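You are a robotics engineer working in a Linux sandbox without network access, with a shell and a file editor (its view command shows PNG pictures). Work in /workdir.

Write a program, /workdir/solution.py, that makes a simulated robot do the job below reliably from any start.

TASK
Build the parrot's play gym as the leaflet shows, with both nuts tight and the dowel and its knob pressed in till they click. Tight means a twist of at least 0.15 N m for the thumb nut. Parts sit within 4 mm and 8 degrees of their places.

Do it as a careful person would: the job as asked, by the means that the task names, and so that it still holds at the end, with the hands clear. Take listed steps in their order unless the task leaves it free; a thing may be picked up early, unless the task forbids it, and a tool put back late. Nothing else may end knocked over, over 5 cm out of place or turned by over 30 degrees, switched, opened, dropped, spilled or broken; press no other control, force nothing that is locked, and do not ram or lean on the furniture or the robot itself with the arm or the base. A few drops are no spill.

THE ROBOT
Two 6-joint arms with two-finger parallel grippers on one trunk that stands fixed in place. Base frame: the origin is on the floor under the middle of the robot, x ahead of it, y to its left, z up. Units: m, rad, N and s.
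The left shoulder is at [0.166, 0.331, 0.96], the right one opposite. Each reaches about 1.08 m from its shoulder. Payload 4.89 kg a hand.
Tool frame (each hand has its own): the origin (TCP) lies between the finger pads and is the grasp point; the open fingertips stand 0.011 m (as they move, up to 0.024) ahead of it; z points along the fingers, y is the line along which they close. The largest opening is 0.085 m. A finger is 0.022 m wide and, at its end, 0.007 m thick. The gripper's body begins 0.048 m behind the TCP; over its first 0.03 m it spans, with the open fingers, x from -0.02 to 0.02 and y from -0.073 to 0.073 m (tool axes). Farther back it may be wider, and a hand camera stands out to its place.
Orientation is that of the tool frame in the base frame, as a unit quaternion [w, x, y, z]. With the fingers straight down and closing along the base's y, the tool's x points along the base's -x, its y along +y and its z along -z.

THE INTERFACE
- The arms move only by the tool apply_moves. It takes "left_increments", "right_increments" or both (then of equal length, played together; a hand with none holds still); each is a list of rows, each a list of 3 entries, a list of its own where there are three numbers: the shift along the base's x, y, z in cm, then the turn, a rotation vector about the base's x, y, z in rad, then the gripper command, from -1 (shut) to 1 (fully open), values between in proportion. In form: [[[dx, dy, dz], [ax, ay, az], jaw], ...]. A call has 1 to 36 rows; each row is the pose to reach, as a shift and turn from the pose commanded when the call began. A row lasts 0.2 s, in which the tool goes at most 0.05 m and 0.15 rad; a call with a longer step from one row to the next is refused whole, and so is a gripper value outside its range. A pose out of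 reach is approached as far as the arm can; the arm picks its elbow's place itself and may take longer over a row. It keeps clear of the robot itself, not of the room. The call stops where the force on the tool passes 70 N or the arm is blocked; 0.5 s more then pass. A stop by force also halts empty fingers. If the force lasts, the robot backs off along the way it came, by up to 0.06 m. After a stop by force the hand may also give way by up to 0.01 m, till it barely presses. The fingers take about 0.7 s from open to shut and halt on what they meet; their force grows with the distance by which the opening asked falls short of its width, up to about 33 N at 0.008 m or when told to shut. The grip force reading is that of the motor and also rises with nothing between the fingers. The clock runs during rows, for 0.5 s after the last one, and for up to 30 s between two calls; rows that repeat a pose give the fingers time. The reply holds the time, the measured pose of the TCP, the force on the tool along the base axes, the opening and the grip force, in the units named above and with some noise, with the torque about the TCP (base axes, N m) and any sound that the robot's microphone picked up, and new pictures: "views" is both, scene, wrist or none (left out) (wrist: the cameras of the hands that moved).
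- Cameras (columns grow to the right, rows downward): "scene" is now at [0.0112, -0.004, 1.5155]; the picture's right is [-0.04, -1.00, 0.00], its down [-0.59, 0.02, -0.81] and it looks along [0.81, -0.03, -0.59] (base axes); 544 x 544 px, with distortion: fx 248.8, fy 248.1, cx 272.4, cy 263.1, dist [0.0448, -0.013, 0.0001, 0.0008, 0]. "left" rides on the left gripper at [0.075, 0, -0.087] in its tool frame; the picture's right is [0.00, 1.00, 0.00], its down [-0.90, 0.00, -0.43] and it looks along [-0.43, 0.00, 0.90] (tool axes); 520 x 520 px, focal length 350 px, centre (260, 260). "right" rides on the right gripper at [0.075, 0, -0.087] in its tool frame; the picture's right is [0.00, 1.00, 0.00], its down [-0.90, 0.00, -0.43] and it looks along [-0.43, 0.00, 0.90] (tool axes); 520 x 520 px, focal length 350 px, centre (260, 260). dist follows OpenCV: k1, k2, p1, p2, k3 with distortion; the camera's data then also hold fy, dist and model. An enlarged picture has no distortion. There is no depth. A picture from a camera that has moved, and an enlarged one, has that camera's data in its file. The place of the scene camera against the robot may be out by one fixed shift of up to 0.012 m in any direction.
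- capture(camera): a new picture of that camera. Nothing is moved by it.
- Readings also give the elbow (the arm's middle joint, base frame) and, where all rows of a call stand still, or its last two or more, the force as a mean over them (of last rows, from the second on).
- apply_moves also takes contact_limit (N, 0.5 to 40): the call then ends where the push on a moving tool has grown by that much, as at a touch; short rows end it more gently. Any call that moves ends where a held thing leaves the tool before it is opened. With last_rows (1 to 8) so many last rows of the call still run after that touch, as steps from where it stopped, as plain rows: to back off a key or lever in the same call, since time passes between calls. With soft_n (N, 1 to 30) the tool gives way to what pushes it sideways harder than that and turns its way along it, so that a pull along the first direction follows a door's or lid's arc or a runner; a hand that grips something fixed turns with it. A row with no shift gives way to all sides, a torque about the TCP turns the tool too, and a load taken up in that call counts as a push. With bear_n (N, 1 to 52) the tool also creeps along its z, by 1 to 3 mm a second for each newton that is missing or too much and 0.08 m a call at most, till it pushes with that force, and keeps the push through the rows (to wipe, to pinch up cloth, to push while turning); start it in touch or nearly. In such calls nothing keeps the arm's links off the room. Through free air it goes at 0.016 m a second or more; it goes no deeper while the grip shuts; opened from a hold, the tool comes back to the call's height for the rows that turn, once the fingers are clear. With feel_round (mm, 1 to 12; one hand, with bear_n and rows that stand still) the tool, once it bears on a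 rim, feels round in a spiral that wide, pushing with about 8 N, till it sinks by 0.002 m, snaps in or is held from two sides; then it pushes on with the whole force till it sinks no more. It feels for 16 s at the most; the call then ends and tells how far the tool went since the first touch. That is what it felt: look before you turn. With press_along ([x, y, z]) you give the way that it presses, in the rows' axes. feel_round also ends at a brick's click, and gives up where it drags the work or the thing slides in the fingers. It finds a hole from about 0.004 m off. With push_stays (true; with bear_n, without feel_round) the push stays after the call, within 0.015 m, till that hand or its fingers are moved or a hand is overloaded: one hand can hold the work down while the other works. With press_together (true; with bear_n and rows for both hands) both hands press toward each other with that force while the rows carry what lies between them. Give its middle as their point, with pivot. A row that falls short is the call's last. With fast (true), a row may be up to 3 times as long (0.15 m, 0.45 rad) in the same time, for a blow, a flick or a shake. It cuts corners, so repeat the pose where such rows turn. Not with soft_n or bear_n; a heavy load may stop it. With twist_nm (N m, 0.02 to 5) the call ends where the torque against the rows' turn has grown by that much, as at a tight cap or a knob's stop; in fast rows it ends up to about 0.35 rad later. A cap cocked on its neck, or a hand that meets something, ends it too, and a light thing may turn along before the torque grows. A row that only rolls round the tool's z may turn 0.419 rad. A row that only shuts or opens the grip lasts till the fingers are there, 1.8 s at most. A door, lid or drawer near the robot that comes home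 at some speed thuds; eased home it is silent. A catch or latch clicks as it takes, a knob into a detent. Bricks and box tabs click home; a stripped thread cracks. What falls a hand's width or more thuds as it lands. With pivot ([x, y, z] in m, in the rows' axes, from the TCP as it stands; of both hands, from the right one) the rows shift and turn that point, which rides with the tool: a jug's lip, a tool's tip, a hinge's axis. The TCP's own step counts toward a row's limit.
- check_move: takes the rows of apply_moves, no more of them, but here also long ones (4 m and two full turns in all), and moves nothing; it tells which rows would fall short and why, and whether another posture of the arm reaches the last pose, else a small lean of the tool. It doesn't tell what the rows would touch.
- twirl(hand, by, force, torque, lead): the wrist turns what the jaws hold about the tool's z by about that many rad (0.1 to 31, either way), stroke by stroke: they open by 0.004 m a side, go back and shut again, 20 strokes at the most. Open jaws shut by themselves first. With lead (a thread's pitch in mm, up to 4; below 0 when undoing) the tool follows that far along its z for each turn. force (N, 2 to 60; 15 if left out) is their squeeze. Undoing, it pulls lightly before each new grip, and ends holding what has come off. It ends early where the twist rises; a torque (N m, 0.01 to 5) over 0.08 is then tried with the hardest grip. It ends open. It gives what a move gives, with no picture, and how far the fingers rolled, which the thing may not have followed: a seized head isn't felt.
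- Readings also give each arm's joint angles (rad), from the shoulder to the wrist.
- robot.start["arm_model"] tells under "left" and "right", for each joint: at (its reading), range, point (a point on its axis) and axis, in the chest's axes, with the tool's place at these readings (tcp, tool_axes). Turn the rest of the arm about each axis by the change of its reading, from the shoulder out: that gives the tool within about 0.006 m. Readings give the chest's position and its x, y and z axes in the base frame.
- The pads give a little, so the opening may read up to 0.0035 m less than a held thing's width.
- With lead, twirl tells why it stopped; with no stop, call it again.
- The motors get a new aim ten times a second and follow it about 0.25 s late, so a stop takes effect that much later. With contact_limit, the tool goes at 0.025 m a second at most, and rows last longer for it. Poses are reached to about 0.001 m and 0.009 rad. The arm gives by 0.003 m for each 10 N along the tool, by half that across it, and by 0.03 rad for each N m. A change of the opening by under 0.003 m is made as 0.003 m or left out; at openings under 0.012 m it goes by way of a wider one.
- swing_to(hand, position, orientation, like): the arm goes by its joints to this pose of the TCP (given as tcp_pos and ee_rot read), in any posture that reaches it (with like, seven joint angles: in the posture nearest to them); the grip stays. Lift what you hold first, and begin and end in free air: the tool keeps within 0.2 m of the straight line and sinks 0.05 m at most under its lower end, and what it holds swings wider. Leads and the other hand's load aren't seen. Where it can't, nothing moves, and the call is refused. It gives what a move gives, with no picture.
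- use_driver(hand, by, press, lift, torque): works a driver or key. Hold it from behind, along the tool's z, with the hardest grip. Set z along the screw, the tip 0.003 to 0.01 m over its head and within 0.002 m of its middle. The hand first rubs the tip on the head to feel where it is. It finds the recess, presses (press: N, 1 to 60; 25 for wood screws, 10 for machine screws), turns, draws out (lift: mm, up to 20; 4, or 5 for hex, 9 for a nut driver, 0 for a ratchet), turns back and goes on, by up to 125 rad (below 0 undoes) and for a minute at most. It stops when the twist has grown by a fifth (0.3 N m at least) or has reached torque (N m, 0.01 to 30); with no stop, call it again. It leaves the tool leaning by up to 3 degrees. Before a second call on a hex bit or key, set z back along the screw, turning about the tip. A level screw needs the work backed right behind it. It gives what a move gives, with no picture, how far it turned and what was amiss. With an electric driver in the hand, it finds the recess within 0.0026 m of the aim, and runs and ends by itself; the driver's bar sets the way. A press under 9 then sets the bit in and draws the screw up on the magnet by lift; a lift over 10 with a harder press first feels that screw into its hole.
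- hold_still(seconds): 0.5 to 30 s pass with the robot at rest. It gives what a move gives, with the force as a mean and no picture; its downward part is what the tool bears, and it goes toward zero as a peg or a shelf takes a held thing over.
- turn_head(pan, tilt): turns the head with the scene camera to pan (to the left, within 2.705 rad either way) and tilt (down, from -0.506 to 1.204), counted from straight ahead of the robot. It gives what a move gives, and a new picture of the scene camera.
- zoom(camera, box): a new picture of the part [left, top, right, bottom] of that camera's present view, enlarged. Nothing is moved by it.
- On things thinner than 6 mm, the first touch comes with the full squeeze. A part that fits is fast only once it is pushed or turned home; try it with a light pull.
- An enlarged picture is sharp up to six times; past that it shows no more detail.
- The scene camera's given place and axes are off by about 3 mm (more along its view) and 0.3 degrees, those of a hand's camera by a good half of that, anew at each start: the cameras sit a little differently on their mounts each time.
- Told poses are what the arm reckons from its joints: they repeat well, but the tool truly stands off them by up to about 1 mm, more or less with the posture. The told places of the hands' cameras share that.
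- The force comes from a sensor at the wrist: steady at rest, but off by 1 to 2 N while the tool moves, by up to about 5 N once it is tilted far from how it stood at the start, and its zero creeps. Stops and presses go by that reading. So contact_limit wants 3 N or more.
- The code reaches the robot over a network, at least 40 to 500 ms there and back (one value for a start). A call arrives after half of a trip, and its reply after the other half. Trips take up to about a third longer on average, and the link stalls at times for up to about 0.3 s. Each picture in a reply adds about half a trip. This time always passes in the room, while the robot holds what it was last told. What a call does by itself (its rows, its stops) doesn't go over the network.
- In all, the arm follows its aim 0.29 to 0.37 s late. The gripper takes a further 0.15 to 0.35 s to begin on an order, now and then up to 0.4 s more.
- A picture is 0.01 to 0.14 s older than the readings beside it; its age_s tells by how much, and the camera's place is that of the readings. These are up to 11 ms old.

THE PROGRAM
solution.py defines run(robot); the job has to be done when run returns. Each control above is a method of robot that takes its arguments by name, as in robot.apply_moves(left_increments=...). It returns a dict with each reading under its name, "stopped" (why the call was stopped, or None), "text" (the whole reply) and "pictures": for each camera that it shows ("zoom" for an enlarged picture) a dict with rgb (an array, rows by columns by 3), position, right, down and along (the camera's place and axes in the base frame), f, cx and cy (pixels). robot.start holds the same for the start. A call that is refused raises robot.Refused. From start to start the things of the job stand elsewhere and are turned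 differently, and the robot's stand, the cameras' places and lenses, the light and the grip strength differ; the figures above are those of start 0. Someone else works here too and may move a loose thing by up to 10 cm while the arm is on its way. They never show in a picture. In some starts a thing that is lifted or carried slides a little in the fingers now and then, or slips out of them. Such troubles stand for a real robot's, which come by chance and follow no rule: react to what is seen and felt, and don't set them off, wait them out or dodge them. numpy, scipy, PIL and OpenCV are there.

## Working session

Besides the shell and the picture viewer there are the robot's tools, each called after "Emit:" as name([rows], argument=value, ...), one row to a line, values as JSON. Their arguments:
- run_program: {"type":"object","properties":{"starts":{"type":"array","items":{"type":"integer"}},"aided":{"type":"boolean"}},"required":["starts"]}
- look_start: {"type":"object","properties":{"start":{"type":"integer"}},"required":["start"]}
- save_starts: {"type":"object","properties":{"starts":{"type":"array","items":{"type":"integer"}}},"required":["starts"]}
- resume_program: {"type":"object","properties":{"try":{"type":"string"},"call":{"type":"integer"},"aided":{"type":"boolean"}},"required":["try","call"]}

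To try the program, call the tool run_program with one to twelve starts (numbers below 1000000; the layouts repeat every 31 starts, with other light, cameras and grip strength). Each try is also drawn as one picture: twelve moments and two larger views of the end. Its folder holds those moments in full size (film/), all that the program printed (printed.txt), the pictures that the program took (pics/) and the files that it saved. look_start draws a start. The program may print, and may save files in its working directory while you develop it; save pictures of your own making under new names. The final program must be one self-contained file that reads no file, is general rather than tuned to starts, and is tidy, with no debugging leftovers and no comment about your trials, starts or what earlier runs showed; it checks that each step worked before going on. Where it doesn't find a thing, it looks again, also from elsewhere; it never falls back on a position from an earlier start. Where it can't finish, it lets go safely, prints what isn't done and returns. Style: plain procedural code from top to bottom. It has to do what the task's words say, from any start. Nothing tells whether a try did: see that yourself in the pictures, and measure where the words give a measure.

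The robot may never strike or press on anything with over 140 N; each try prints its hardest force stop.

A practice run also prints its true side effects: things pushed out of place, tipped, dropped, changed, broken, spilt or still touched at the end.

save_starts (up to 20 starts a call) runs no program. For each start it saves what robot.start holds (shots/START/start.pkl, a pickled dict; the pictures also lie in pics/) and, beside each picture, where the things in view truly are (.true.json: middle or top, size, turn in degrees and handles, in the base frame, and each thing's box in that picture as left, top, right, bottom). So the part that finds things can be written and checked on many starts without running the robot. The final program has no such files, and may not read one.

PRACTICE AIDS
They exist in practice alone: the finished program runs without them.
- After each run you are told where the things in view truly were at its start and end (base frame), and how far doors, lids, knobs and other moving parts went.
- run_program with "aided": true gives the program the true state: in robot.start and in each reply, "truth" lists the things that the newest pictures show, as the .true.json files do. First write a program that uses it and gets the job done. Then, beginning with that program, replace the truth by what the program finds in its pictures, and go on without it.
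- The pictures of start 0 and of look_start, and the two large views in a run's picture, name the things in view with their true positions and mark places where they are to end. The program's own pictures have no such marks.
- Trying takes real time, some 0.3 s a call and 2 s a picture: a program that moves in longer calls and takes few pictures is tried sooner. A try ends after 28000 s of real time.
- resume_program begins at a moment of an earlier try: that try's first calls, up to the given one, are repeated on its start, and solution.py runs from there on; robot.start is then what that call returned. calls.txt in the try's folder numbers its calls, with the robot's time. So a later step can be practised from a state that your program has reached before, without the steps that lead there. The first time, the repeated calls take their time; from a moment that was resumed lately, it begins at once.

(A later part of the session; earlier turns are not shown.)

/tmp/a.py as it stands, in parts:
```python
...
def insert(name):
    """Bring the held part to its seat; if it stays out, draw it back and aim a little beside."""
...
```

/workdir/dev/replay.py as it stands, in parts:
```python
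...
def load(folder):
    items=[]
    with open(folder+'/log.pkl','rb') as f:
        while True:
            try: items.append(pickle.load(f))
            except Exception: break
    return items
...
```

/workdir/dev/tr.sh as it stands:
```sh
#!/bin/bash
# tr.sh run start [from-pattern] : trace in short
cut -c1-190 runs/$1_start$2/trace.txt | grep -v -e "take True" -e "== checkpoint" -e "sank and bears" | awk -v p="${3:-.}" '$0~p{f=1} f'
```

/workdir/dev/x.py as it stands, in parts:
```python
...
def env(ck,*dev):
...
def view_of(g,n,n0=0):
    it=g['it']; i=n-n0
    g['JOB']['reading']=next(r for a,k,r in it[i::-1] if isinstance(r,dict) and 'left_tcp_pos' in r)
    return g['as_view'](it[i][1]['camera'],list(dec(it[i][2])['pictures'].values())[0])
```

View /workdir/dev/a.png

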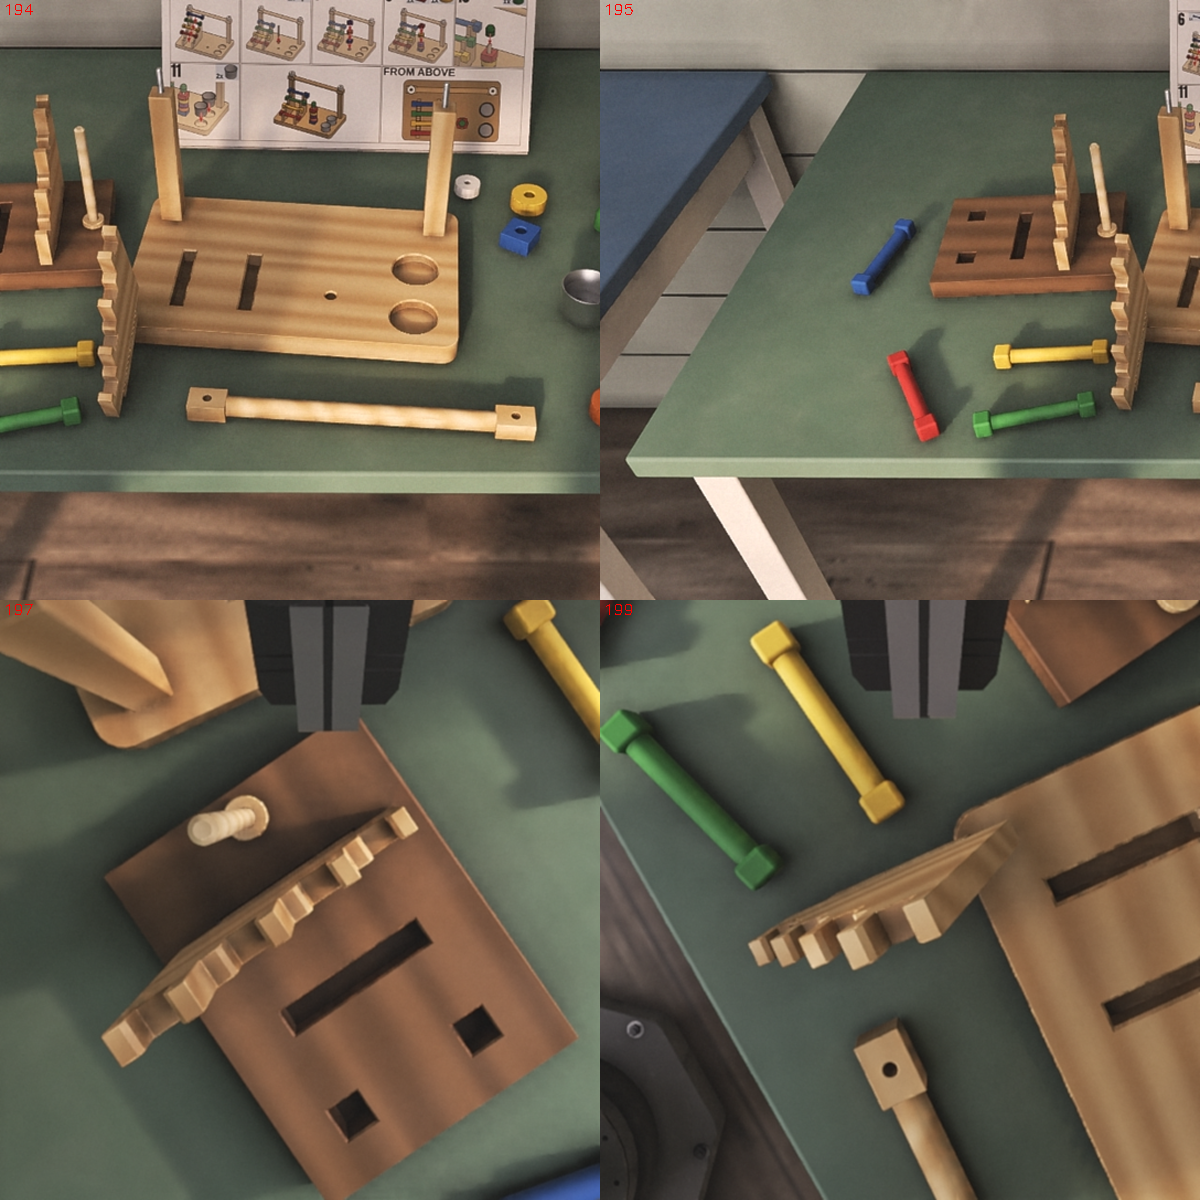

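```bash
cd /workdir; sed -n 140,297p src/40_motion.py; sed -n 95,174p src/10_geometry.py
```

```text
    JOB["aim"][hand] = tool(hand)
    stopped = play(hand, poses + poses[-1:])
    if stopped:
        raise Mishap(f"the {hand} arm was stopped: {stopped}")
    JOB["free force"][hand] = reading(hand, "wrist_force")[2]


def go_straight(hand, T, step=0.02):
    glide(hand, line(tool(hand), T, step))


def set_jaw(hand, opening):
    JOB["jaw"][hand] = opening
    play(hand, [JOB["aim"][hand]])


# ---------------------------------------------------------------- clearance and routes

def solids(skip=()):
    """All that stands about, as (shape, pose, margin)."""
    return [(thing["shape"], thing["T"], 0.0) for name, thing in THINGS.items()
            if thing["T"] is not None and thing["hand"] is None and name not in skip]


def settle(name, T):
    """Give a thing its new pose; what stands on it goes along."""
    change = T @ inverse(THINGS[name]["T"])
    for thing in THINGS.values():
        if thing["on"] == name and thing["T"] is not None:
            thing["T"] = change @ thing["T"]
    THINGS[name]["T"] = T


def near_depth(shape, T, points, limit):
    """How far the nearest of the points lies outside the shape, up to a limit."""
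    points = (points - T[:3, 3]) @ T[:3, :3]
    points = points[((points > shape["low"] - limit) & (points < shape["high"] + limit)).all(1)]
    return min(limit, depth_outside(shape, points).min()) if len(points) else limit


def room(shape, T, others, limit):
    """The shape's clearance from the other solids, up to a limit."""
    skin, middle = apply(T, shape["skin"]), apply(T, shape["middle"])
    low, high = skin.min(0) - limit, skin.max(0) + limit
    for solid, U, _ in others:
        if np.linalg.norm(apply(U, solid["middle"]) - middle) < shape["size"] + solid["size"] + limit:
            cloud = apply(U, solid["cloud"])
            if (cloud.max(0) > low).all() and (cloud.min(0) < high).all():
                limit = near_depth(solid, U, skin, limit)
                if limit > 0:
                    limit = near_depth(shape, T, apply(U, solid["skin"]), limit)
                if limit <= 0:
                    break
    return limit


def link_balls(hand, T):
    chain = posture(hand, T)["chain"]
    return np.vstack([np.linspace(a, b, 8 if b is chain[-1] else 3) for a, b in zip(chain, chain[1:])])


def hand_room(hand, T, opening, others, limit=0.02, load=None):
    """The clearance of the arm, the hand and its load (shape, pose in the hand) at the tool pose T."""
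    balls = link_balls(hand, T)
    other_arm = np.vstack([link_balls(other(hand), PARKED[other(hand)]), PARKED[other(hand)][:3, 3]])
    limit = min(limit, balls[:, 2].min() - LINK_RADIUS - JOB["table"],
                balls[:, 1].min() - LINK_RADIUS - JOB["right end"],
                np.linalg.norm(balls[:, None] - other_arm, axis=2).min() - 3 * LINK_RADIUS)
    for shape, U, _ in others:
        if np.linalg.norm(balls - apply(U, shape["middle"]), axis=1).min() < shape["size"] + LINK_RADIUS + limit:
            limit = min(limit, near_depth(shape, U, balls, limit + 2 * LINK_RADIUS) - LINK_RADIUS)
    pads, body = hand_shapes(in_mm(opening))
    for shape, U in [(pads, T), (body, T)] + ([(load[0], T @ load[1])] if load else []):
        if limit > 0:
            limit = room(shape, U, others, limit)
    return min(limit, apply(T, body["cloud"])[:, 2].min() - JOB["table"] + 2 * MM)


def drawn_in(hand, T):
    """The pose T, drawn towards the shoulder as far as its reach asks."""
    towards = unit([0.06 - T[0, 3], (0.42 if hand == "left" else -0.42) - T[1, 3], 0])
    for distance in np.arange(0, 0.3, 0.01):
        if posture(hand, shifted(T, towards * distance))["stretch"] < MAX_STRETCH - 0.01:
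            return shifted(T, towards * distance)
    return T


def ways(hand, start, goal, loaded):
    """Lists of poses by which to go from start to goal; with a load, first those that keep it low over the table."""
    def raised(T, z):
        return drawn_in(hand, shifted(T, Z * max(0.0, z - T[2, 3])))

    def exposure(stops):
        return sum(gap_between(A, B) * (A[2, 3] + B[2, 3] - 2 * lowest + 0.06) for A, B in zip(stops, stops[1:]))

    lowest = min(start[2, 3], goal[2, 3])
    vias = [[]] + [[raised(start, z), raised(goal, z)] for z in np.arange(lowest + 0.02, 1.22, 0.03)]
    behind = unit((start - goal)[:3, 3] * [1, 1, 0] - MM * X)
    for z, back, way in itertools.product(lowest + np.array([0.0, 0.025, 0.06, 0.1]), (0.05, 0.09, 0.14, 0.2),
                                          (behind, unit(behind - 1.1 * X), -X)):
        if loaded and z < goal[2, 3] - 0.02:
            foot = drawn_in(hand, shifted(goal, back * way + Z * (z - goal[2, 3])))
            vias += [[raised(start, z), foot], [raised(start, z), foot, raised(foot, goal[2, 3])]]
    luck = np.random.default_rng(0)
    for _ in range(80):
        a, b = [raised(shifted(T, luck.uniform([-0.12, -0.08, 0], [0.02, 0.08, 0])), T[2, 3] + luck.uniform(0, 0.25))
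                for T in (start, goal)]
        middle = pointing((a[:3, 3] + b[:3, 3]) / 2 + luck.uniform([-0.2, -0.1, 0], [0, 0.1, 0.1]), 0, 20)
        vias.append([a, drawn_in(hand, middle), b] if luck.random() < 0.4 else [a, b])
    found = [[start, *via, goal] for via in vias]
    return sorted(found, key=exposure) if loaded else found


def route(hand, goal, berths=(0.016,)):
    """Poses that lead to the goal clear of all that is known, in short steps if the berth is narrow; or None."""
    start, others, name = tool(hand), solids(), held_by(hand)
    load = (THINGS[name]["shape"], THINGS[name]["in_hand"]) if name else None
    opening = float(reading(hand, "opening"))

    def spare(T, limit):
        floor = [apply(T @ U, shape["cloud"])[:, 2].min() - JOB["table"]
                 for shape, U in [(hand_shapes(0)[0], np.eye(4))] + ([load] if load else [])]
        return min(hand_room(hand, T, opening, others, limit, load), *floor)

    ends = [(T[:3, 3], spare(T, 0.02) - 1.5 * MM) for T in (start, goal)]
    most = max(MAX_STRETCH + 0.005, posture(hand, start)["stretch"] + 0.002)

    def clear(poses, berth):
        if posture(hand, np.array(poses))["stretch"].max() > most:
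            return False
        for k in np.argsort(np.arange(len(poses)) * 0.618 % 1):
            for T in line(poses[k - 1] if k else start, poses[k], max(berth, 0.008)):
                if spare(T, berth + MM) < min(berth, *[own + 0.1 * np.linalg.norm(T[:3, 3] - end) for end, own in ends]):
                    return False
        return True

    joins = [line] * bool(load) + [functools.partial(sweep, hand)]      # on a line, the load stays level
    for berth, stops, join in itertools.product(berths, ways(hand, start, goal, bool(load)), joins):
        poses = [T for A, B in zip(stops, stops[1:]) if gap_between(A, B) > 1e-3 or B is goal for T in join(A, B)]
        if clear(poses, berth):
            return poses if berth > 0.01 else [T for A, B in zip([start] + poses, poses) for T in line(A, B, 0.015)]
    return None


def travel(hand, goal):
    if goal is not PARKED[hand]:
        park(other(hand))
    poses = route(hand, goal, (0.016, 0.008, 0.003))
    if poses is None:
        raise Mishap(f"the {hand} arm finds no clear way")
    glide(hand, poses)


def park(hand):
    if gap_between(tool(hand), PARKED[hand]) > 0.5:
        travel(hand, PARKED[hand])


    """Edge samples of a hole's mouth with this outline (anticlockwise, mm) in a face at height z."""
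    rows, top = [], np.array([0, 0, up], float)
    ring = np.c_[outline, np.full(len(outline), z)]
    for a, b in zip(ring, np.roll(ring, -1, 0)):
        inward = np.cross([0, 0, 1], unit(b - a))
        slope = unit(top + inward)
        for p in along(a, b, 2.5):
            rows.append([*(p - chamfer * top), *unit(b - a), *slope, *slope, 0, 0, -1])
            rows.append([*(p - chamfer * inward), *unit(b - a), *top, *slope, 1, 0, -1])
    return rows


def circle(x, y, radius, sides=24):
    return lathe([(radius / np.cos(np.pi / sides), 0)], sides)[:, :2] + [x, y]


def oblong(x, y, dx, dy):
    return np.array([(x - dx, y - dy), (x + dx, y - dy), (x + dx, y + dy), (x - dx, y + dy)])


def depth_outside(shape, points):
    """For each point and each convex piece: how far the point lies outside (below 0: inside)."""
    return np.maximum.reduceat(points @ shape["planes"][:, :3].T + shape["planes"][:, 3],
                               shape["starts"], axis=1)


def make_shape(pieces, marks=(), spacing=2.5, mesh=5.0):
    """A shape made of convex pieces (corners in mm): its planes, edge samples and skin points."""
    planes, starts, rows, skin, corners = [], [], list(marks), [], []
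    for index, piece in enumerate(pieces):
        points, radius = piece if isinstance(piece, tuple) else (piece, 0.0)
        hull = ConvexHull(points)
        faces = hull.equations
        starts.append(sum(map(len, planes)))
        planes.append(np.unique(faces.round(5), axis=0) - [0, 0, 0, radius])
        corners.append(points + radius * np.sign(points - points.mean(0)))
        for f, triangle in enumerate(hull.simplices):
            a, b, c = corners[-1][triangle]
            steps = int(max(np.linalg.norm([b - a, c - a, c - b], axis=1)) / mesh) + 1
            i, j = np.triu_indices(steps + 1)
            skin.append(a + np.outer(i, b - a) / steps + np.outer(j - i, c - a) / steps)
            for k, g in enumerate(hull.neighbors[f]):
                bend = faces[f, :3] @ faces[g, :3]
                if g > f and bend < 0.99999:
                    a, b = points[np.delete(triangle, k)]
                    rows += [[*p, *unit(b - a), *faces[f, :3], *faces[g, :3], bend > 0.6, radius, index]
                             for p in along(a, b, spacing)]
    rows, skin = np.array(rows, float), np.vstack(skin)
    skin = skin[np.unique(np.round(skin / (0.6 * mesh)), axis=0, return_index=True)[1]]
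    shape = dict(planes=np.vstack(planes) * [1, 1, 1, MM], starts=np.array(starts),
                 corners=[c * MM for c in corners])
    owner = rows[:, 14].astype(int)
    buried = depth_outside(shape, (rows[:, :3] + rows[:, 13:14] * (rows[:, 6:9] + rows[:, 9:12])) * MM) < 0.2 * MM
    buried[np.arange(len(rows)), owner] = False
    rows = rows[~buried.any(1) | (owner < 0)]
    cloud = np.vstack(shape["corners"])
    middle, skin = (cloud.min(0) + cloud.max(0)) / 2, np.vstack([skin * MM, cloud])
    shape.update(points=rows[:, :3] * MM, tangent=rows[:, 3:6], face_a=rows[:, 6:9], face_b=rows[:, 9:12],
                 smooth=rows[:, 12] > 0, radius=rows[:, 13] * MM, owner=rows[:, 14].astype(int),
                 skin=skin, cores=np.array([c.mean(0) for c in shape["corners"]])[depth_outside(shape, skin).argmin(1)],
                 cloud=cloud, middle=middle, low=cloud.min(0), high=cloud.max(0),
                 size=np.linalg.norm(cloud - middle, axis=1).max())
    return shape


def hidden(shape, points, eye, owner=None, grow=0.0):
    """Which points the shape hides from the eye (all in the shape's own frame)."""
    normals = shape["planes"][:, :3]
    height = points @ normals.T + shape["planes"][:, 3] - grow
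    rate = (eye - points) @ normals.T
    rate[np.abs(rate) < 1e-12] = 1e-12
    cross = -height / rate
    enter = np.maximum.reduceat(np.where(rate < 0, cross, 0.0), shape["starts"], axis=1)
    leave = np.minimum.reduceat(np.where(rate > 0, cross, 1.0), shape["starts"], axis=1)
    blocked = np.maximum(enter, 0) < np.minimum(leave, 1)
    if owner is not None:
        blocked[(owner[:, None] == np.arange(blocked.shape[1])) | (owner[:, None] == -1) & (leave < 0.03)] = False
    return blocked.any(1)
```

```bash
cd /workdir; dev/tr.sh 027 54 'left ladder side' | grep -v -e "stock$" | head -60 | cut -c1-170
```

```text
[141 368s] plan left ladder side left c1.0 t10 a3 undr s0.755 -> t10 a9 undr s0.693  grip [ 7.  0. 82.] (5s)
[143 380s]  sight left ladder side True d(-0.9 0.5 0.0 | 0.0 0.0 -0.3) ERR(-0.7 -0.7 0.4 t0)
[148 391s] DROP left ladder side row 1 of 13 (821 294 925 y4 l0)
[149 392s] MISHAP in play the left ladder side has slipped out of the fingers
[155 417s]  confirm scene ['(881 319 826 y4 l0)'] -> (880 318 826 y4 l0) 1.01 flat ['1.01']
[155 417s]  locate left ladder side True (880 318 826 y4 l0) None ERR(0.1 -0.4 -0.6 t0)
[155 417s] plan DRAG left ladder side (880 318 826 y4 l0) ('left', 't0 a0 undr s0.744', '(888.0 318.9 892.6 y180.0 l180.0)', array([-87.,  50.,   0.])) 4s
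[159 437s]  dragged d(-86.5 50.3 -37.6 | -0.1 0.0 0.0) F[ 0.2  0.5 -0.8] T[-0.06  0.03  0.04] o0.0
[164 443s]  has moved yellow rung ERR(5.6 7.4 0.9 t0)
[166 462s]  confirm scene ['(911 314 767 y-168 l90)', '(916 314 767 y-82 l90)'] -> (912 314 767 y-167 l90) 0.38 flat ['0.38', '0.38']
[168 469s]  confirm scene ['(849 375 767 y-73 l90)', '(850 376 767 y17 l90)'] -> (841 373 769 y16 l92) 0.51 flat ['0.44', '0.44']
[170 477s]  confirm scene ['(786 289 826 y-160 l0)'] -> (786 289 826 y-160 l0) 0.19 flat ['0.19']
[174 499s]  confirm left ['(955 246 767 y-177 l90)'] -> (954 245 767 y-177 l90) 0.41 flat ['0.41']
[176 504s]  confirm left ['(951 323 767 y3 l90)', '(951 323 767 y3 l90)', '(958 295 767 y-91 l90)'] -> (947 324 763 y3 l90) 0.42 flat ['0.40', '0.36', '0.31']
[178 515s]  confirm left ['(836 374 746 y17 l90)', '(835 378 746 y-159 l90)'] -> (841 372 761 y15 l93) 0.87 flat ['0.28', '0.04']
[178 515s]  locate left ladder side True (841 372 761 y15 l93) None ERR(-0.4 -1.2 -1.1 t93)
[180 524s]  confirm scene ['(802 281 750 y62 l0)'] -> (803 282 750 y62 l0) 1.01 flat ['1.01']
[180 524s]  locate yellow rung True (803 282 750 y62 l0) None ERR(-0.1 -0.4 0.9 t0)
[180 524s] plan left ladder side left c7.3 t45 a-60 over s0.633 -> t50 a-0 undr s0.699 STAGE(675.0 -200.0 752.4 y-90.0 l0.0) grip [ 48. -10. 118.] (1s)
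[182 529s]  sight left ladder side True d(-0.1 0.3 0.0 | 0.0 -0.0 -0.1) ERR(-0.4 -0.9 -1.1 t93)
[188 544s]  in hand 0.63 0.60 0.65 0.23 d(-0.1 0.7 -0.2 | 0.8 0.1 -0.3) ERR(-1.1 0.1 0.1 t1)
[190 549s]  in hand 0.88 0.81 d(-0.1 0.1 0.1 | 0.0 -0.0 0.0) ERR(-1.5 -0.4 -0.4 t1)
[192 551s]  in hand 0.87 0.81 d(0.0 0.1 0.0 | 0.0 0.0 0.0) ERR(-1.4 -0.6 -0.0 t0)
[193 554s]  lower short -0.4 dF [ 0.  -0.7  1. ] stopped
[195 557s] plan left ladder side left c0.9 t10 a-90 undr s0.751 -> t10 a9 undr s0.699  grip [14.  0. 83.] (0s)
[197 561s]  sight left ladder side True d(-0.5 0.2 0.0 | 0.0 0.0 0.0) ERR(-0.5 -0.8 0.4 t0)
[203 574s]  in hand 0.79 0.71 d(0.3 1.1 0.0 | -0.0 0.0 0.0) ERR(-0.2 -0.4 0.6 t0)
[203 574s]  base True d(-1.1 -0.8 0.0 | 0.0 0.0 0.0) ERR(-1.0 -0.1 0.9 t0)
[205 576s]  in hand 0.90 0.83 d(-0.0 0.1 0.0 | 0.0 0.0 -0.0) ERR(-0.3 -0.9 0.7 t0)
[206 580s]  lower short 8.7 dF [-0.5  0.9 -0.4] stopped
[207 582s]  bear 10 {} d(0.0 0.0 -9.9 | 0.0 -0.2 0.0) F[-2.2  1.   8.5] T[-0.03 -0.28  0.02] o11.9 short -1.3
[212 587s]  inspect left ladder side True 0.88 (rival 0.72) d(-0.4 -0.4 -1.2 | -0.1 0.4 -0.0) ERR(-0.7 -0.5 1.4 t0)
[216 592s] plan right ladder side left c1.1 t20 a3 undr s0.698 -> t20 a9 undr s0.672  grip [-22.   0.  59.] (1s)
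[218 597s]  sight right ladder side True d(-0.6 -0.1 0.0 | 0.0 0.0 -0.2) ERR(-0.4 -0.6 0.4 t0)
[223 610s] DROP right ladder side row 9 of 14 (820 47 890 y8 l0)
[224 611s] MISHAP in play the right ladder side has slipped out of the fingers
[230 650s]  confirm scene ['(973 261 767 y-177 l90)', '(941 258 767 y-87 l90)', '(941 259 767 y3 l90)'] -> (956 259 755 y-87 l91) 0.44 flat ['0.35', '0.39', '0.39']
[232 659s]  confirm scene ['(922 257 767 y-87 l90)'] -> (936 258 758 y-86 l88) 0.46 flat ['0.24']
[235 670s]  confirm scene ['(688 -52 746 y-143 l90)', '(686 -55 746 y-138 l90)', '(679 -52 746 y-40 l90)'] -> (675 -54 760 y-137 l80) 0.86 flat ['0.43', '0.43', '0.40']
[235 670s]  locate right ladder side True (675 -54 760 y-137 l80) None ERR(0.6 -0.0 -1.0 t81)
[235 670s] plan DRAG right ladder side (675 -54 760 y-137 l80) ('left', 't0 a-30 undr s0.664', '(675.2 -45.3 795.4 y150.0 l180.0)', array([ 13., -13.,   0.])) 9s
[240 702s]  dragged d(13.8 -12.3 -2.7 | 0.1 -0.0 0.0) F[-1.6  2.5  4.1] T[-0.07 -0.03 -0.02] o0.0
[249 744s]  confirm scene ['(687 -67 760 y-136 l80)', '(690 -68 746 y48 l90)'] -> (688 -66 759 y-137 l82) 0.87 flat ['0.83', '0.50']
[249 744s]  locate right ladder side True (688 -66 759 y-137 l82) None ERR(0.2 -0.3 -0.2 t82)
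[249 744s] plan right ladder side left c5.9 t42 a-52 undr s0.475 -> t40 a-81 over s0.718  grip [ 48.   8. 120.] (0s)
[252 758s]  sight right ladder side True d(-2.2 0.3 0.0 | 0.0 0.0 -0.4) ERR(-1.7 0.3 -0.2 t82)
[258 774s]  in hand 0.65 0.60 d(0.3 -0.1 -0.0 | -0.0 -0.0 0.0) ERR(0.8 -0.1 2.7 t1)
[260 776s]  in hand 0.60 0.57 0.69 d(-0.1 -0.3 -1.1 | -0.5 -0.3 0.2) ERR(0.3 -0.2 1.3 t0)
[261 782s]  lower short -0.1 dF [-0.3 -0.7  1. ] stopped
[265 786s]  inspect right ladder side True 0.82 (rival 0.75) d(0.2 -0.7 -1.3 | -0.5 -0.1 0.2) ERR(-0.8 -0.1 1.4 t0)
[269 792s] plan red rung left c1.1 t0 a0 undr s0.512 -> t0 a0 undr s0.697  grip [ 0.  0. 17.] (0s)
[271 796s]  sight red rung True d(1.0 -0.8 0.0 | 0.0 0.0 0.4) ERR(0.8 -0.8 0.9 t0)
[276 806s] DROP red rung row 0 of 9 (631 142 783 y8 l0)
[277 807s] MISHAP in play the red rung has slipped out of the fingers
[283 816s]  confirm scene ['(649 224 750 y29 l0)'] -> (650 224 750 y29 l0) 1.04 flat ['1.04']
[283 816s]  locate red rung True (650 224 750 y29 l0) None ERR(-0.1 -0.2 0.9 t0)
[283 816s] plan DRAG red rung (650 224 750 y29 l0) ('left', 't0 a0 undr s0.509', '(647.4 223.8 783.9 y180.0 l180.0)', array([18.,  0.,  0.])) 5s
[287 831s]  dragged d(17.1 0.3 -0.2 | 0.0 0.1 -0.0) F[-3.9  0.2  7. ] T[-0.05  0.    0.  ] o0.0
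[295 843s]  confirm scene ['(665 224 750 y29 l0)', '(665 224 750 y29 l0)'] -> (665 224 750 y29 l0) 1.03 flat ['1.03', '1.03']
[295 843s]  locate red rung True (665 224 750 y29 l0) None ERR(0.4 -0.2 0.9 t0)
```

```bash
cd /workdir; cp -r src dev/src_027; for r in 027_start51 027_start52 027_start53 027_start54 026_start34; do echo == $r; grep -E "locate (left|right) ladder|checkpoint stock" runs/$r/trace.txt | grep -B1 "ladder" | grep -v '^--' | cut -c1-130 | head -24; done; cat dev/replay.py
```

```text
== 027_start51
[138 339s] == checkpoint stock
[214 652s]  locate left ladder side True (818 -88 762 y-83 l90) None ERR(-123.5 -401.4 -52.1 t0)
[214 652s] == checkpoint stock
[292 994s]  locate left ladder side True (818 -89 762 y-83 l90) None ERR(-123.4 -401.6 -52.1 t0)
[292 994s] == checkpoint stock
[369 1334s]  locate left ladder side True (818 -89 762 y-83 l90) None ERR(-123.5 -401.7 -52.1 t0)
[369 1334s] == checkpoint stock
[445 1667s]  locate left ladder side True (818 -88 762 y-83 l90) None ERR(-123.4 -401.4 -52.1 t0)
[445 1667s] == checkpoint stock
[519 1995s]  locate left ladder side True (817 -88 762 y-83 l90) None ERR(-123.5 -401.2 -52.1 t0)
[519 1995s] == checkpoint stock
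[594 2331s]  locate left ladder side True (818 -88 762 y-83 l90) None ERR(-123.4 -401.4 -52.1 t0)
[594 2331s] == checkpoint stock
[667 2661s]  locate left ladder side True (818 -88 762 y-83 l90) None ERR(-123.4 -401.5 -52.1 t0)
== 027_start52
[129 376s] == checkpoint stock
[139 415s]  locate left ladder side True (895 384 826 y-4 l0) None ERR(-21.4 -5.3 11.7 t0)
[141 430s] == checkpoint stock
[159 511s]  locate left ladder side True (903 273 780 y89 l93) None ERR(0.8 0.1 -0.8 t93)
[173 558s] == checkpoint stock
[181 593s]  locate left ladder side True (900 385 826 y-3 l0) None ERR(-16.3 -4.4 11.7 t0)
[183 607s] == checkpoint stock
[254 915s]  locate left ladder side True (687 -264 764 y-65 l91) None ERR(-1.2 0.5 -0.3 t90)
[336 1096s] == checkpoint stock
[417 1444s]  locate right ladder side False None None 
[417 1444s] == checkpoint stock
[500 1800s]  locate right ladder side False None None 
[500 1800s] == checkpoint stock
[583 2177s]  locate right ladder side False None None 
[583 2177s] == checkpoint stock
[666 2555s]  locate right ladder side False None None 
[666 2555s] == checkpoint stock
[748 2920s]  locate right ladder side False None None 
[748 2920s] == checkpoint stock
[833 3297s]  locate right ladder side False None None 
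== 027_start53
[191 509s] == checkpoint stock
[201 544s]  locate left ladder side True (902 263 827 y2 l0) None ERR(-14.3 -3.6 12.5 t0)
[201 544s] == checkpoint stock
[212 612s]  locate left ladder side True (905 264 827 y3 l0) None ERR(-10.6 -3.0 12.5 t0)
[212 612s] == checkpoint stock
[219 663s]  locate left ladder side True (913 264 827 y4 l0) None ERR(-2.9 -2.5 12.5 t0)
[219 663s] == checkpoint stock
[228 721s]  locate left ladder side True (914 265 827 y5 l0) None ERR(-2.4 -2.2 12.5 t0)
[228 721s] == checkpoint stock
[235 774s]  locate left ladder side True (914 265 827 y5 l0) None ERR(-2.5 -2.4 12.5 t0)
[235 774s] == checkpoint stock
[242 828s]  locate left ladder side True (914 265 827 y5 l0) None ERR(-2.3 -2.3 12.5 t0)
[242 828s] == checkpoint stock
[253 899s]  locate left ladder side True (914 265 827 y5 l0) None ERR(-2.3 -2.1 12.5 t0)
== 027_start54
[149 392s] == checkpoint stock
[155 417s]  locate left ladder side True (880 318 826 y4 l0) None ERR(0.1 -0.4 -0.6 t0)
[160 439s] == checkpoint stock
[178 515s]  locate left ladder side True (841 372 761 y15 l93) None ERR(-0.4 -1.2 -1.1 t93)
[224 611s] == checkpoint stock
[235 670s]  locate right ladder side True (675 -54 760 y-137 l80) None ERR(0.6 -0.0 -1.0 t81)
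[243 706s] == checkpoint stock
[249 744s]  locate right ladder side True (688 -66 759 y-137 l82) None ERR(0.2 -0.3 -0.2 t82)
== 026_start34
[297 801s] == checkpoint stock
[323 910s]  locate left ladder side True (829 394 790 y31 l65) None ERR(-0.5 -1.2 -1.3 t65)
[323 910s] == checkpoint stock
[329 961s]  locate left ladder side True (830 394 790 y31 l65) None ERR(-0.4 -1.3 -1.3 t65)
[331 968s] == checkpoint stock
[337 1011s]  locate left ladder side True (830 394 790 y31 l65) None ERR(-0.3 -1.1 -1.3 t65)
[339 1019s] == checkpoint stock
[345 1062s]  locate left ladder side True (830 394 790 y31 l65) None ERR(-0.3 -1.2 -1.3 t65)
[347 1068s] == checkpoint stock
[353 1115s]  locate left ladder side True (830 394 790 y31 l65) None ERR(-0.4 -1.1 -1.3 t65)
[355 1128s] == checkpoint stock
[361 1175s]  locate left ladder side True (830 394 790 y31 l65) None ERR(-0.5 -1.0 -1.3 t65)
[363 1188s] == checkpoint stock
[369 1232s]  locate left ladder side True (830 394 790 y31 l65) None ERR(-0.4 -1.1 -1.3 t65)
import pickle, sys, cv2, numpy as np, glob
class Refused(Exception): pass
class End(BaseException): pass
def load(folder):
    items=[]
    with open(folder+'/log.pkl','rb') as f:
        while True:
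            try: items.append(pickle.load(f))
            except Exception: break
    return items
def dec(r):
    if isinstance(r,dict) and r.get('pictures'):
        r=dict(r,pictures={c:dict(p,rgb=cv2.imdecode(np.frombuffer(p['rgb'],np.uint8),1)) for c,p in r['pictures'].items()})
    return r
class Replay:
    offline=True; Refused=Refused
    def __init__(self,folder,first=1):
        self.items=load(folder); self.start=dec(self.items[0][2]); self.i=first
    def __getattr__(self,action):
        def f(**k):
            if self.i>=len(self.items): raise End('log ended')
            a,kk,r=self.items[self.i]
            if a!=action: raise End(f'diverged at {self.i}: {a} vs {action}')
            self.i+=1
            if isinstance(r,str): raise Refused(r)
            return dec(r)
        return f
def source(*dev):
    g={}
    for f in sorted(glob.glob('/workdir/src/*.py'))+list(dev):
        exec(compile(open(f).read(),f,'exec'),g)
    return g
```

```bash
cd /workdir; cat > dev/s1.py <<'EOF'
import sys; sys.path.insert(0,'dev')
from x import *
CASES=[('027_start51',138,'left'),('027_start52',129,'left'),('027_start52',141,'left'),('027_start52',173,'left'),('027_start52',183,'left'),('027_start53',191,'left'),('027_start54',149,'left'),('027_start54',160,'left'),('027_start54',224,'right'),('027_start54',243,'right'),('026_start34',297,'left')]
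ims=[]; out=[]
for run,n,side in CASES:
    g=env('runs/%s/ck/%d.pkl'%(run,n)); it=g['it']; name=side+' ladder side'
    zs=[i for i in range(n+1,n+12) if it[i][0]=='zoom' and it[i][1]['camera']=='scene'][:len(g['JOB']['tiles'])]
    tiles=[view_of(g,i) for i in zs]
    truth={}
    for i in zs:
        t=it[i][2].get('truth'); t=t['things'] if isinstance(t,dict) else t
        for u in t or []:
            if u['name']=='ladder side': truth[tuple(np.round(u['centre'],3))]=u['tilt']
    print(run,n,zs,truth, g['THINGS'][name]['T'] is None)
    out.append((run,n,name,zs,truth))
pickle.dump(out,open('dev/side_cases.pkl','wb'))
EOF
OMP_NUM_THREADS=1 python dev/s1.py; grep -n "def table_tiles" -A16 src/60_survey.py
```

```text
027_start51 138 [140, 141, 142] {(np.float64(0.933), np.float64(0.354), np.float64(0.814)): 12, (np.float64(0.941), np.float64(0.313), np.float64(0.814)): 0} False
027_start52 129 [131, 132, 133] {(np.float64(0.902), np.float64(0.273), np.float64(0.781)): 93, (np.float64(0.916), np.float64(0.389), np.float64(0.814)): 0} True
027_start52 141 [143, 144, 145] {(np.float64(0.902), np.float64(0.273), np.float64(0.781)): 93, (np.float64(0.916), np.float64(0.389), np.float64(0.814)): 0} False
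027_start52 173 [175, 176, 177] {(np.float64(0.688), np.float64(-0.265), np.float64(0.764)): 90, (np.float64(0.916), np.float64(0.389), np.float64(0.814)): 0} True
027_start52 183 [185, 186, 187] {(np.float64(0.688), np.float64(-0.265), np.float64(0.764)): 90, (np.float64(0.916), np.float64(0.389), np.float64(0.814)): 0} False
027_start53 191 [193, 194, 195] {(np.float64(0.711), np.float64(0.172), np.float64(0.815)): 21, (np.float64(0.916), np.float64(0.267), np.float64(0.814)): 0} True
027_start54 149 [151, 152, 153] {(np.float64(0.88), np.float64(0.318), np.float64(0.827)): 0, (np.float64(0.946), np.float64(0.252), np.float64(0.814)): 0} True
027_start54 160 [162, 163, 164] {(np.float64(0.841), np.float64(0.373), np.float64(0.762)): 93, (np.float64(0.946), np.float64(0.252), np.float64(0.814)): 0} False
027_start54 224 [226, 227, 228] {(np.float64(0.821), np.float64(0.103), np.float64(0.817)): 0, (np.float64(0.674), np.float64(-0.054), np.float64(0.761)): 81} True
027_start54 243 [245, 246, 247] {(np.float64(0.821), np.float64(0.103), np.float64(0.817)): 0, (np.float64(0.688), np.float64(-0.066), np.float64(0.759)): 82} False
026_start34 297 [299, 300, 301] {(np.float64(0.83), np.float64(0.395), np.float64(0.791)): 65, (np.float64(0.9), np.float64(0.356), np.float64(0.814)): 12} True
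65:def table_tiles():
66-    """Enlarged scene pictures that cover the table between them."""
67-    low, high = JOB["table outline"].min(0), JOB["table outline"].max(0)
68-    for y in np.linspace(low[1] + 0.24, high[1] - 0.24, 3):
69-        yield look("scene", box((low[0], high[0] - 0.15), (y - 0.24, y + 0.24), [JOB["table"]]))
70-
71-
72-def find_board(name, overview):
73-    """Find the base or the rack, first roughly and then in an enlarged picture."""
74-    board = THINGS[name]
75-    for view in itertools.chain([overview], table_tiles()):
76-        T = likeliest(find_in(view, name))[0]
77-        if T is not None:
78-            close = look("scene", apply(T, box((-0.14, 0.14), (-0.18, 0.18), (0, 0.15 if name == "rack" else 0))))
79-            T, score = likeliest(find_in(close, name))
80-            if score > 0.3:
81-                board["T"] = T
```

```bash
cd /workdir; cat > dev/s2.py <<'EOF'
import sys; sys.path.insert(0,'dev')
from x import *
def case(k):
    run,n,name,zs,truth=pickle.load(open('dev/side_cases.pkl','rb'))[k]
    g=env('runs/%s/ck/%d.pkl'%(run,n))
    views=[view_of(g,i) for i in zs]
    g['park']=lambda h:None; g['table_tiles']=lambda:iter(views)
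    tiles=g['look_round']()
    t=g['THINGS'][name]; t.update(last=t['last'] if t['T'] is None else t['T'],T=None,on=None)
    twin=g['THINGS']['left ladder side' if name[0]=='r' else 'right ladder side']
    m=g['apply'](twin['T'],twin['shape']['middle'])
    c=max(truth,key=lambda c:np.linalg.norm(m-c))
    return g,name,tiles,np.array(c),truth[c]
if __name__=='__main__':
    ims=[]
    for k in (0,1,2,3,5,6,7,8,10):
        g,name,tiles,c,tilt=case(k)
        v=min(tiles,key=lambda v:np.linalg.norm(g['project'](v,c)[0]-272))
        u,w=g['project'](v,c)[0].astype(int)
        im=v['rgb'][...,::-1].copy(); im2=im.copy(); im2[~v['changed']]//=3
        for p,col in zip(g['patches'](v,name),[(255,0,255),(0,255,255),(255,255,0),(0,0,255)]*2): im2[p[::7,1],p[::7,0]]=col
        f=lambda im:np.pad(im,((130,130),(130,130),(0,0)))[w:w+260,u:u+260]
        ims.append(np.hstack([f(im),f(im2)]))
    cv2.imwrite('dev/a.png',np.vstack([np.hstack(ims[i:i+3]) for i in (0,3,6)]))
EOF
OMP_NUM_THREADS=1 python dev/s2.py
```

```text
(no output)
```

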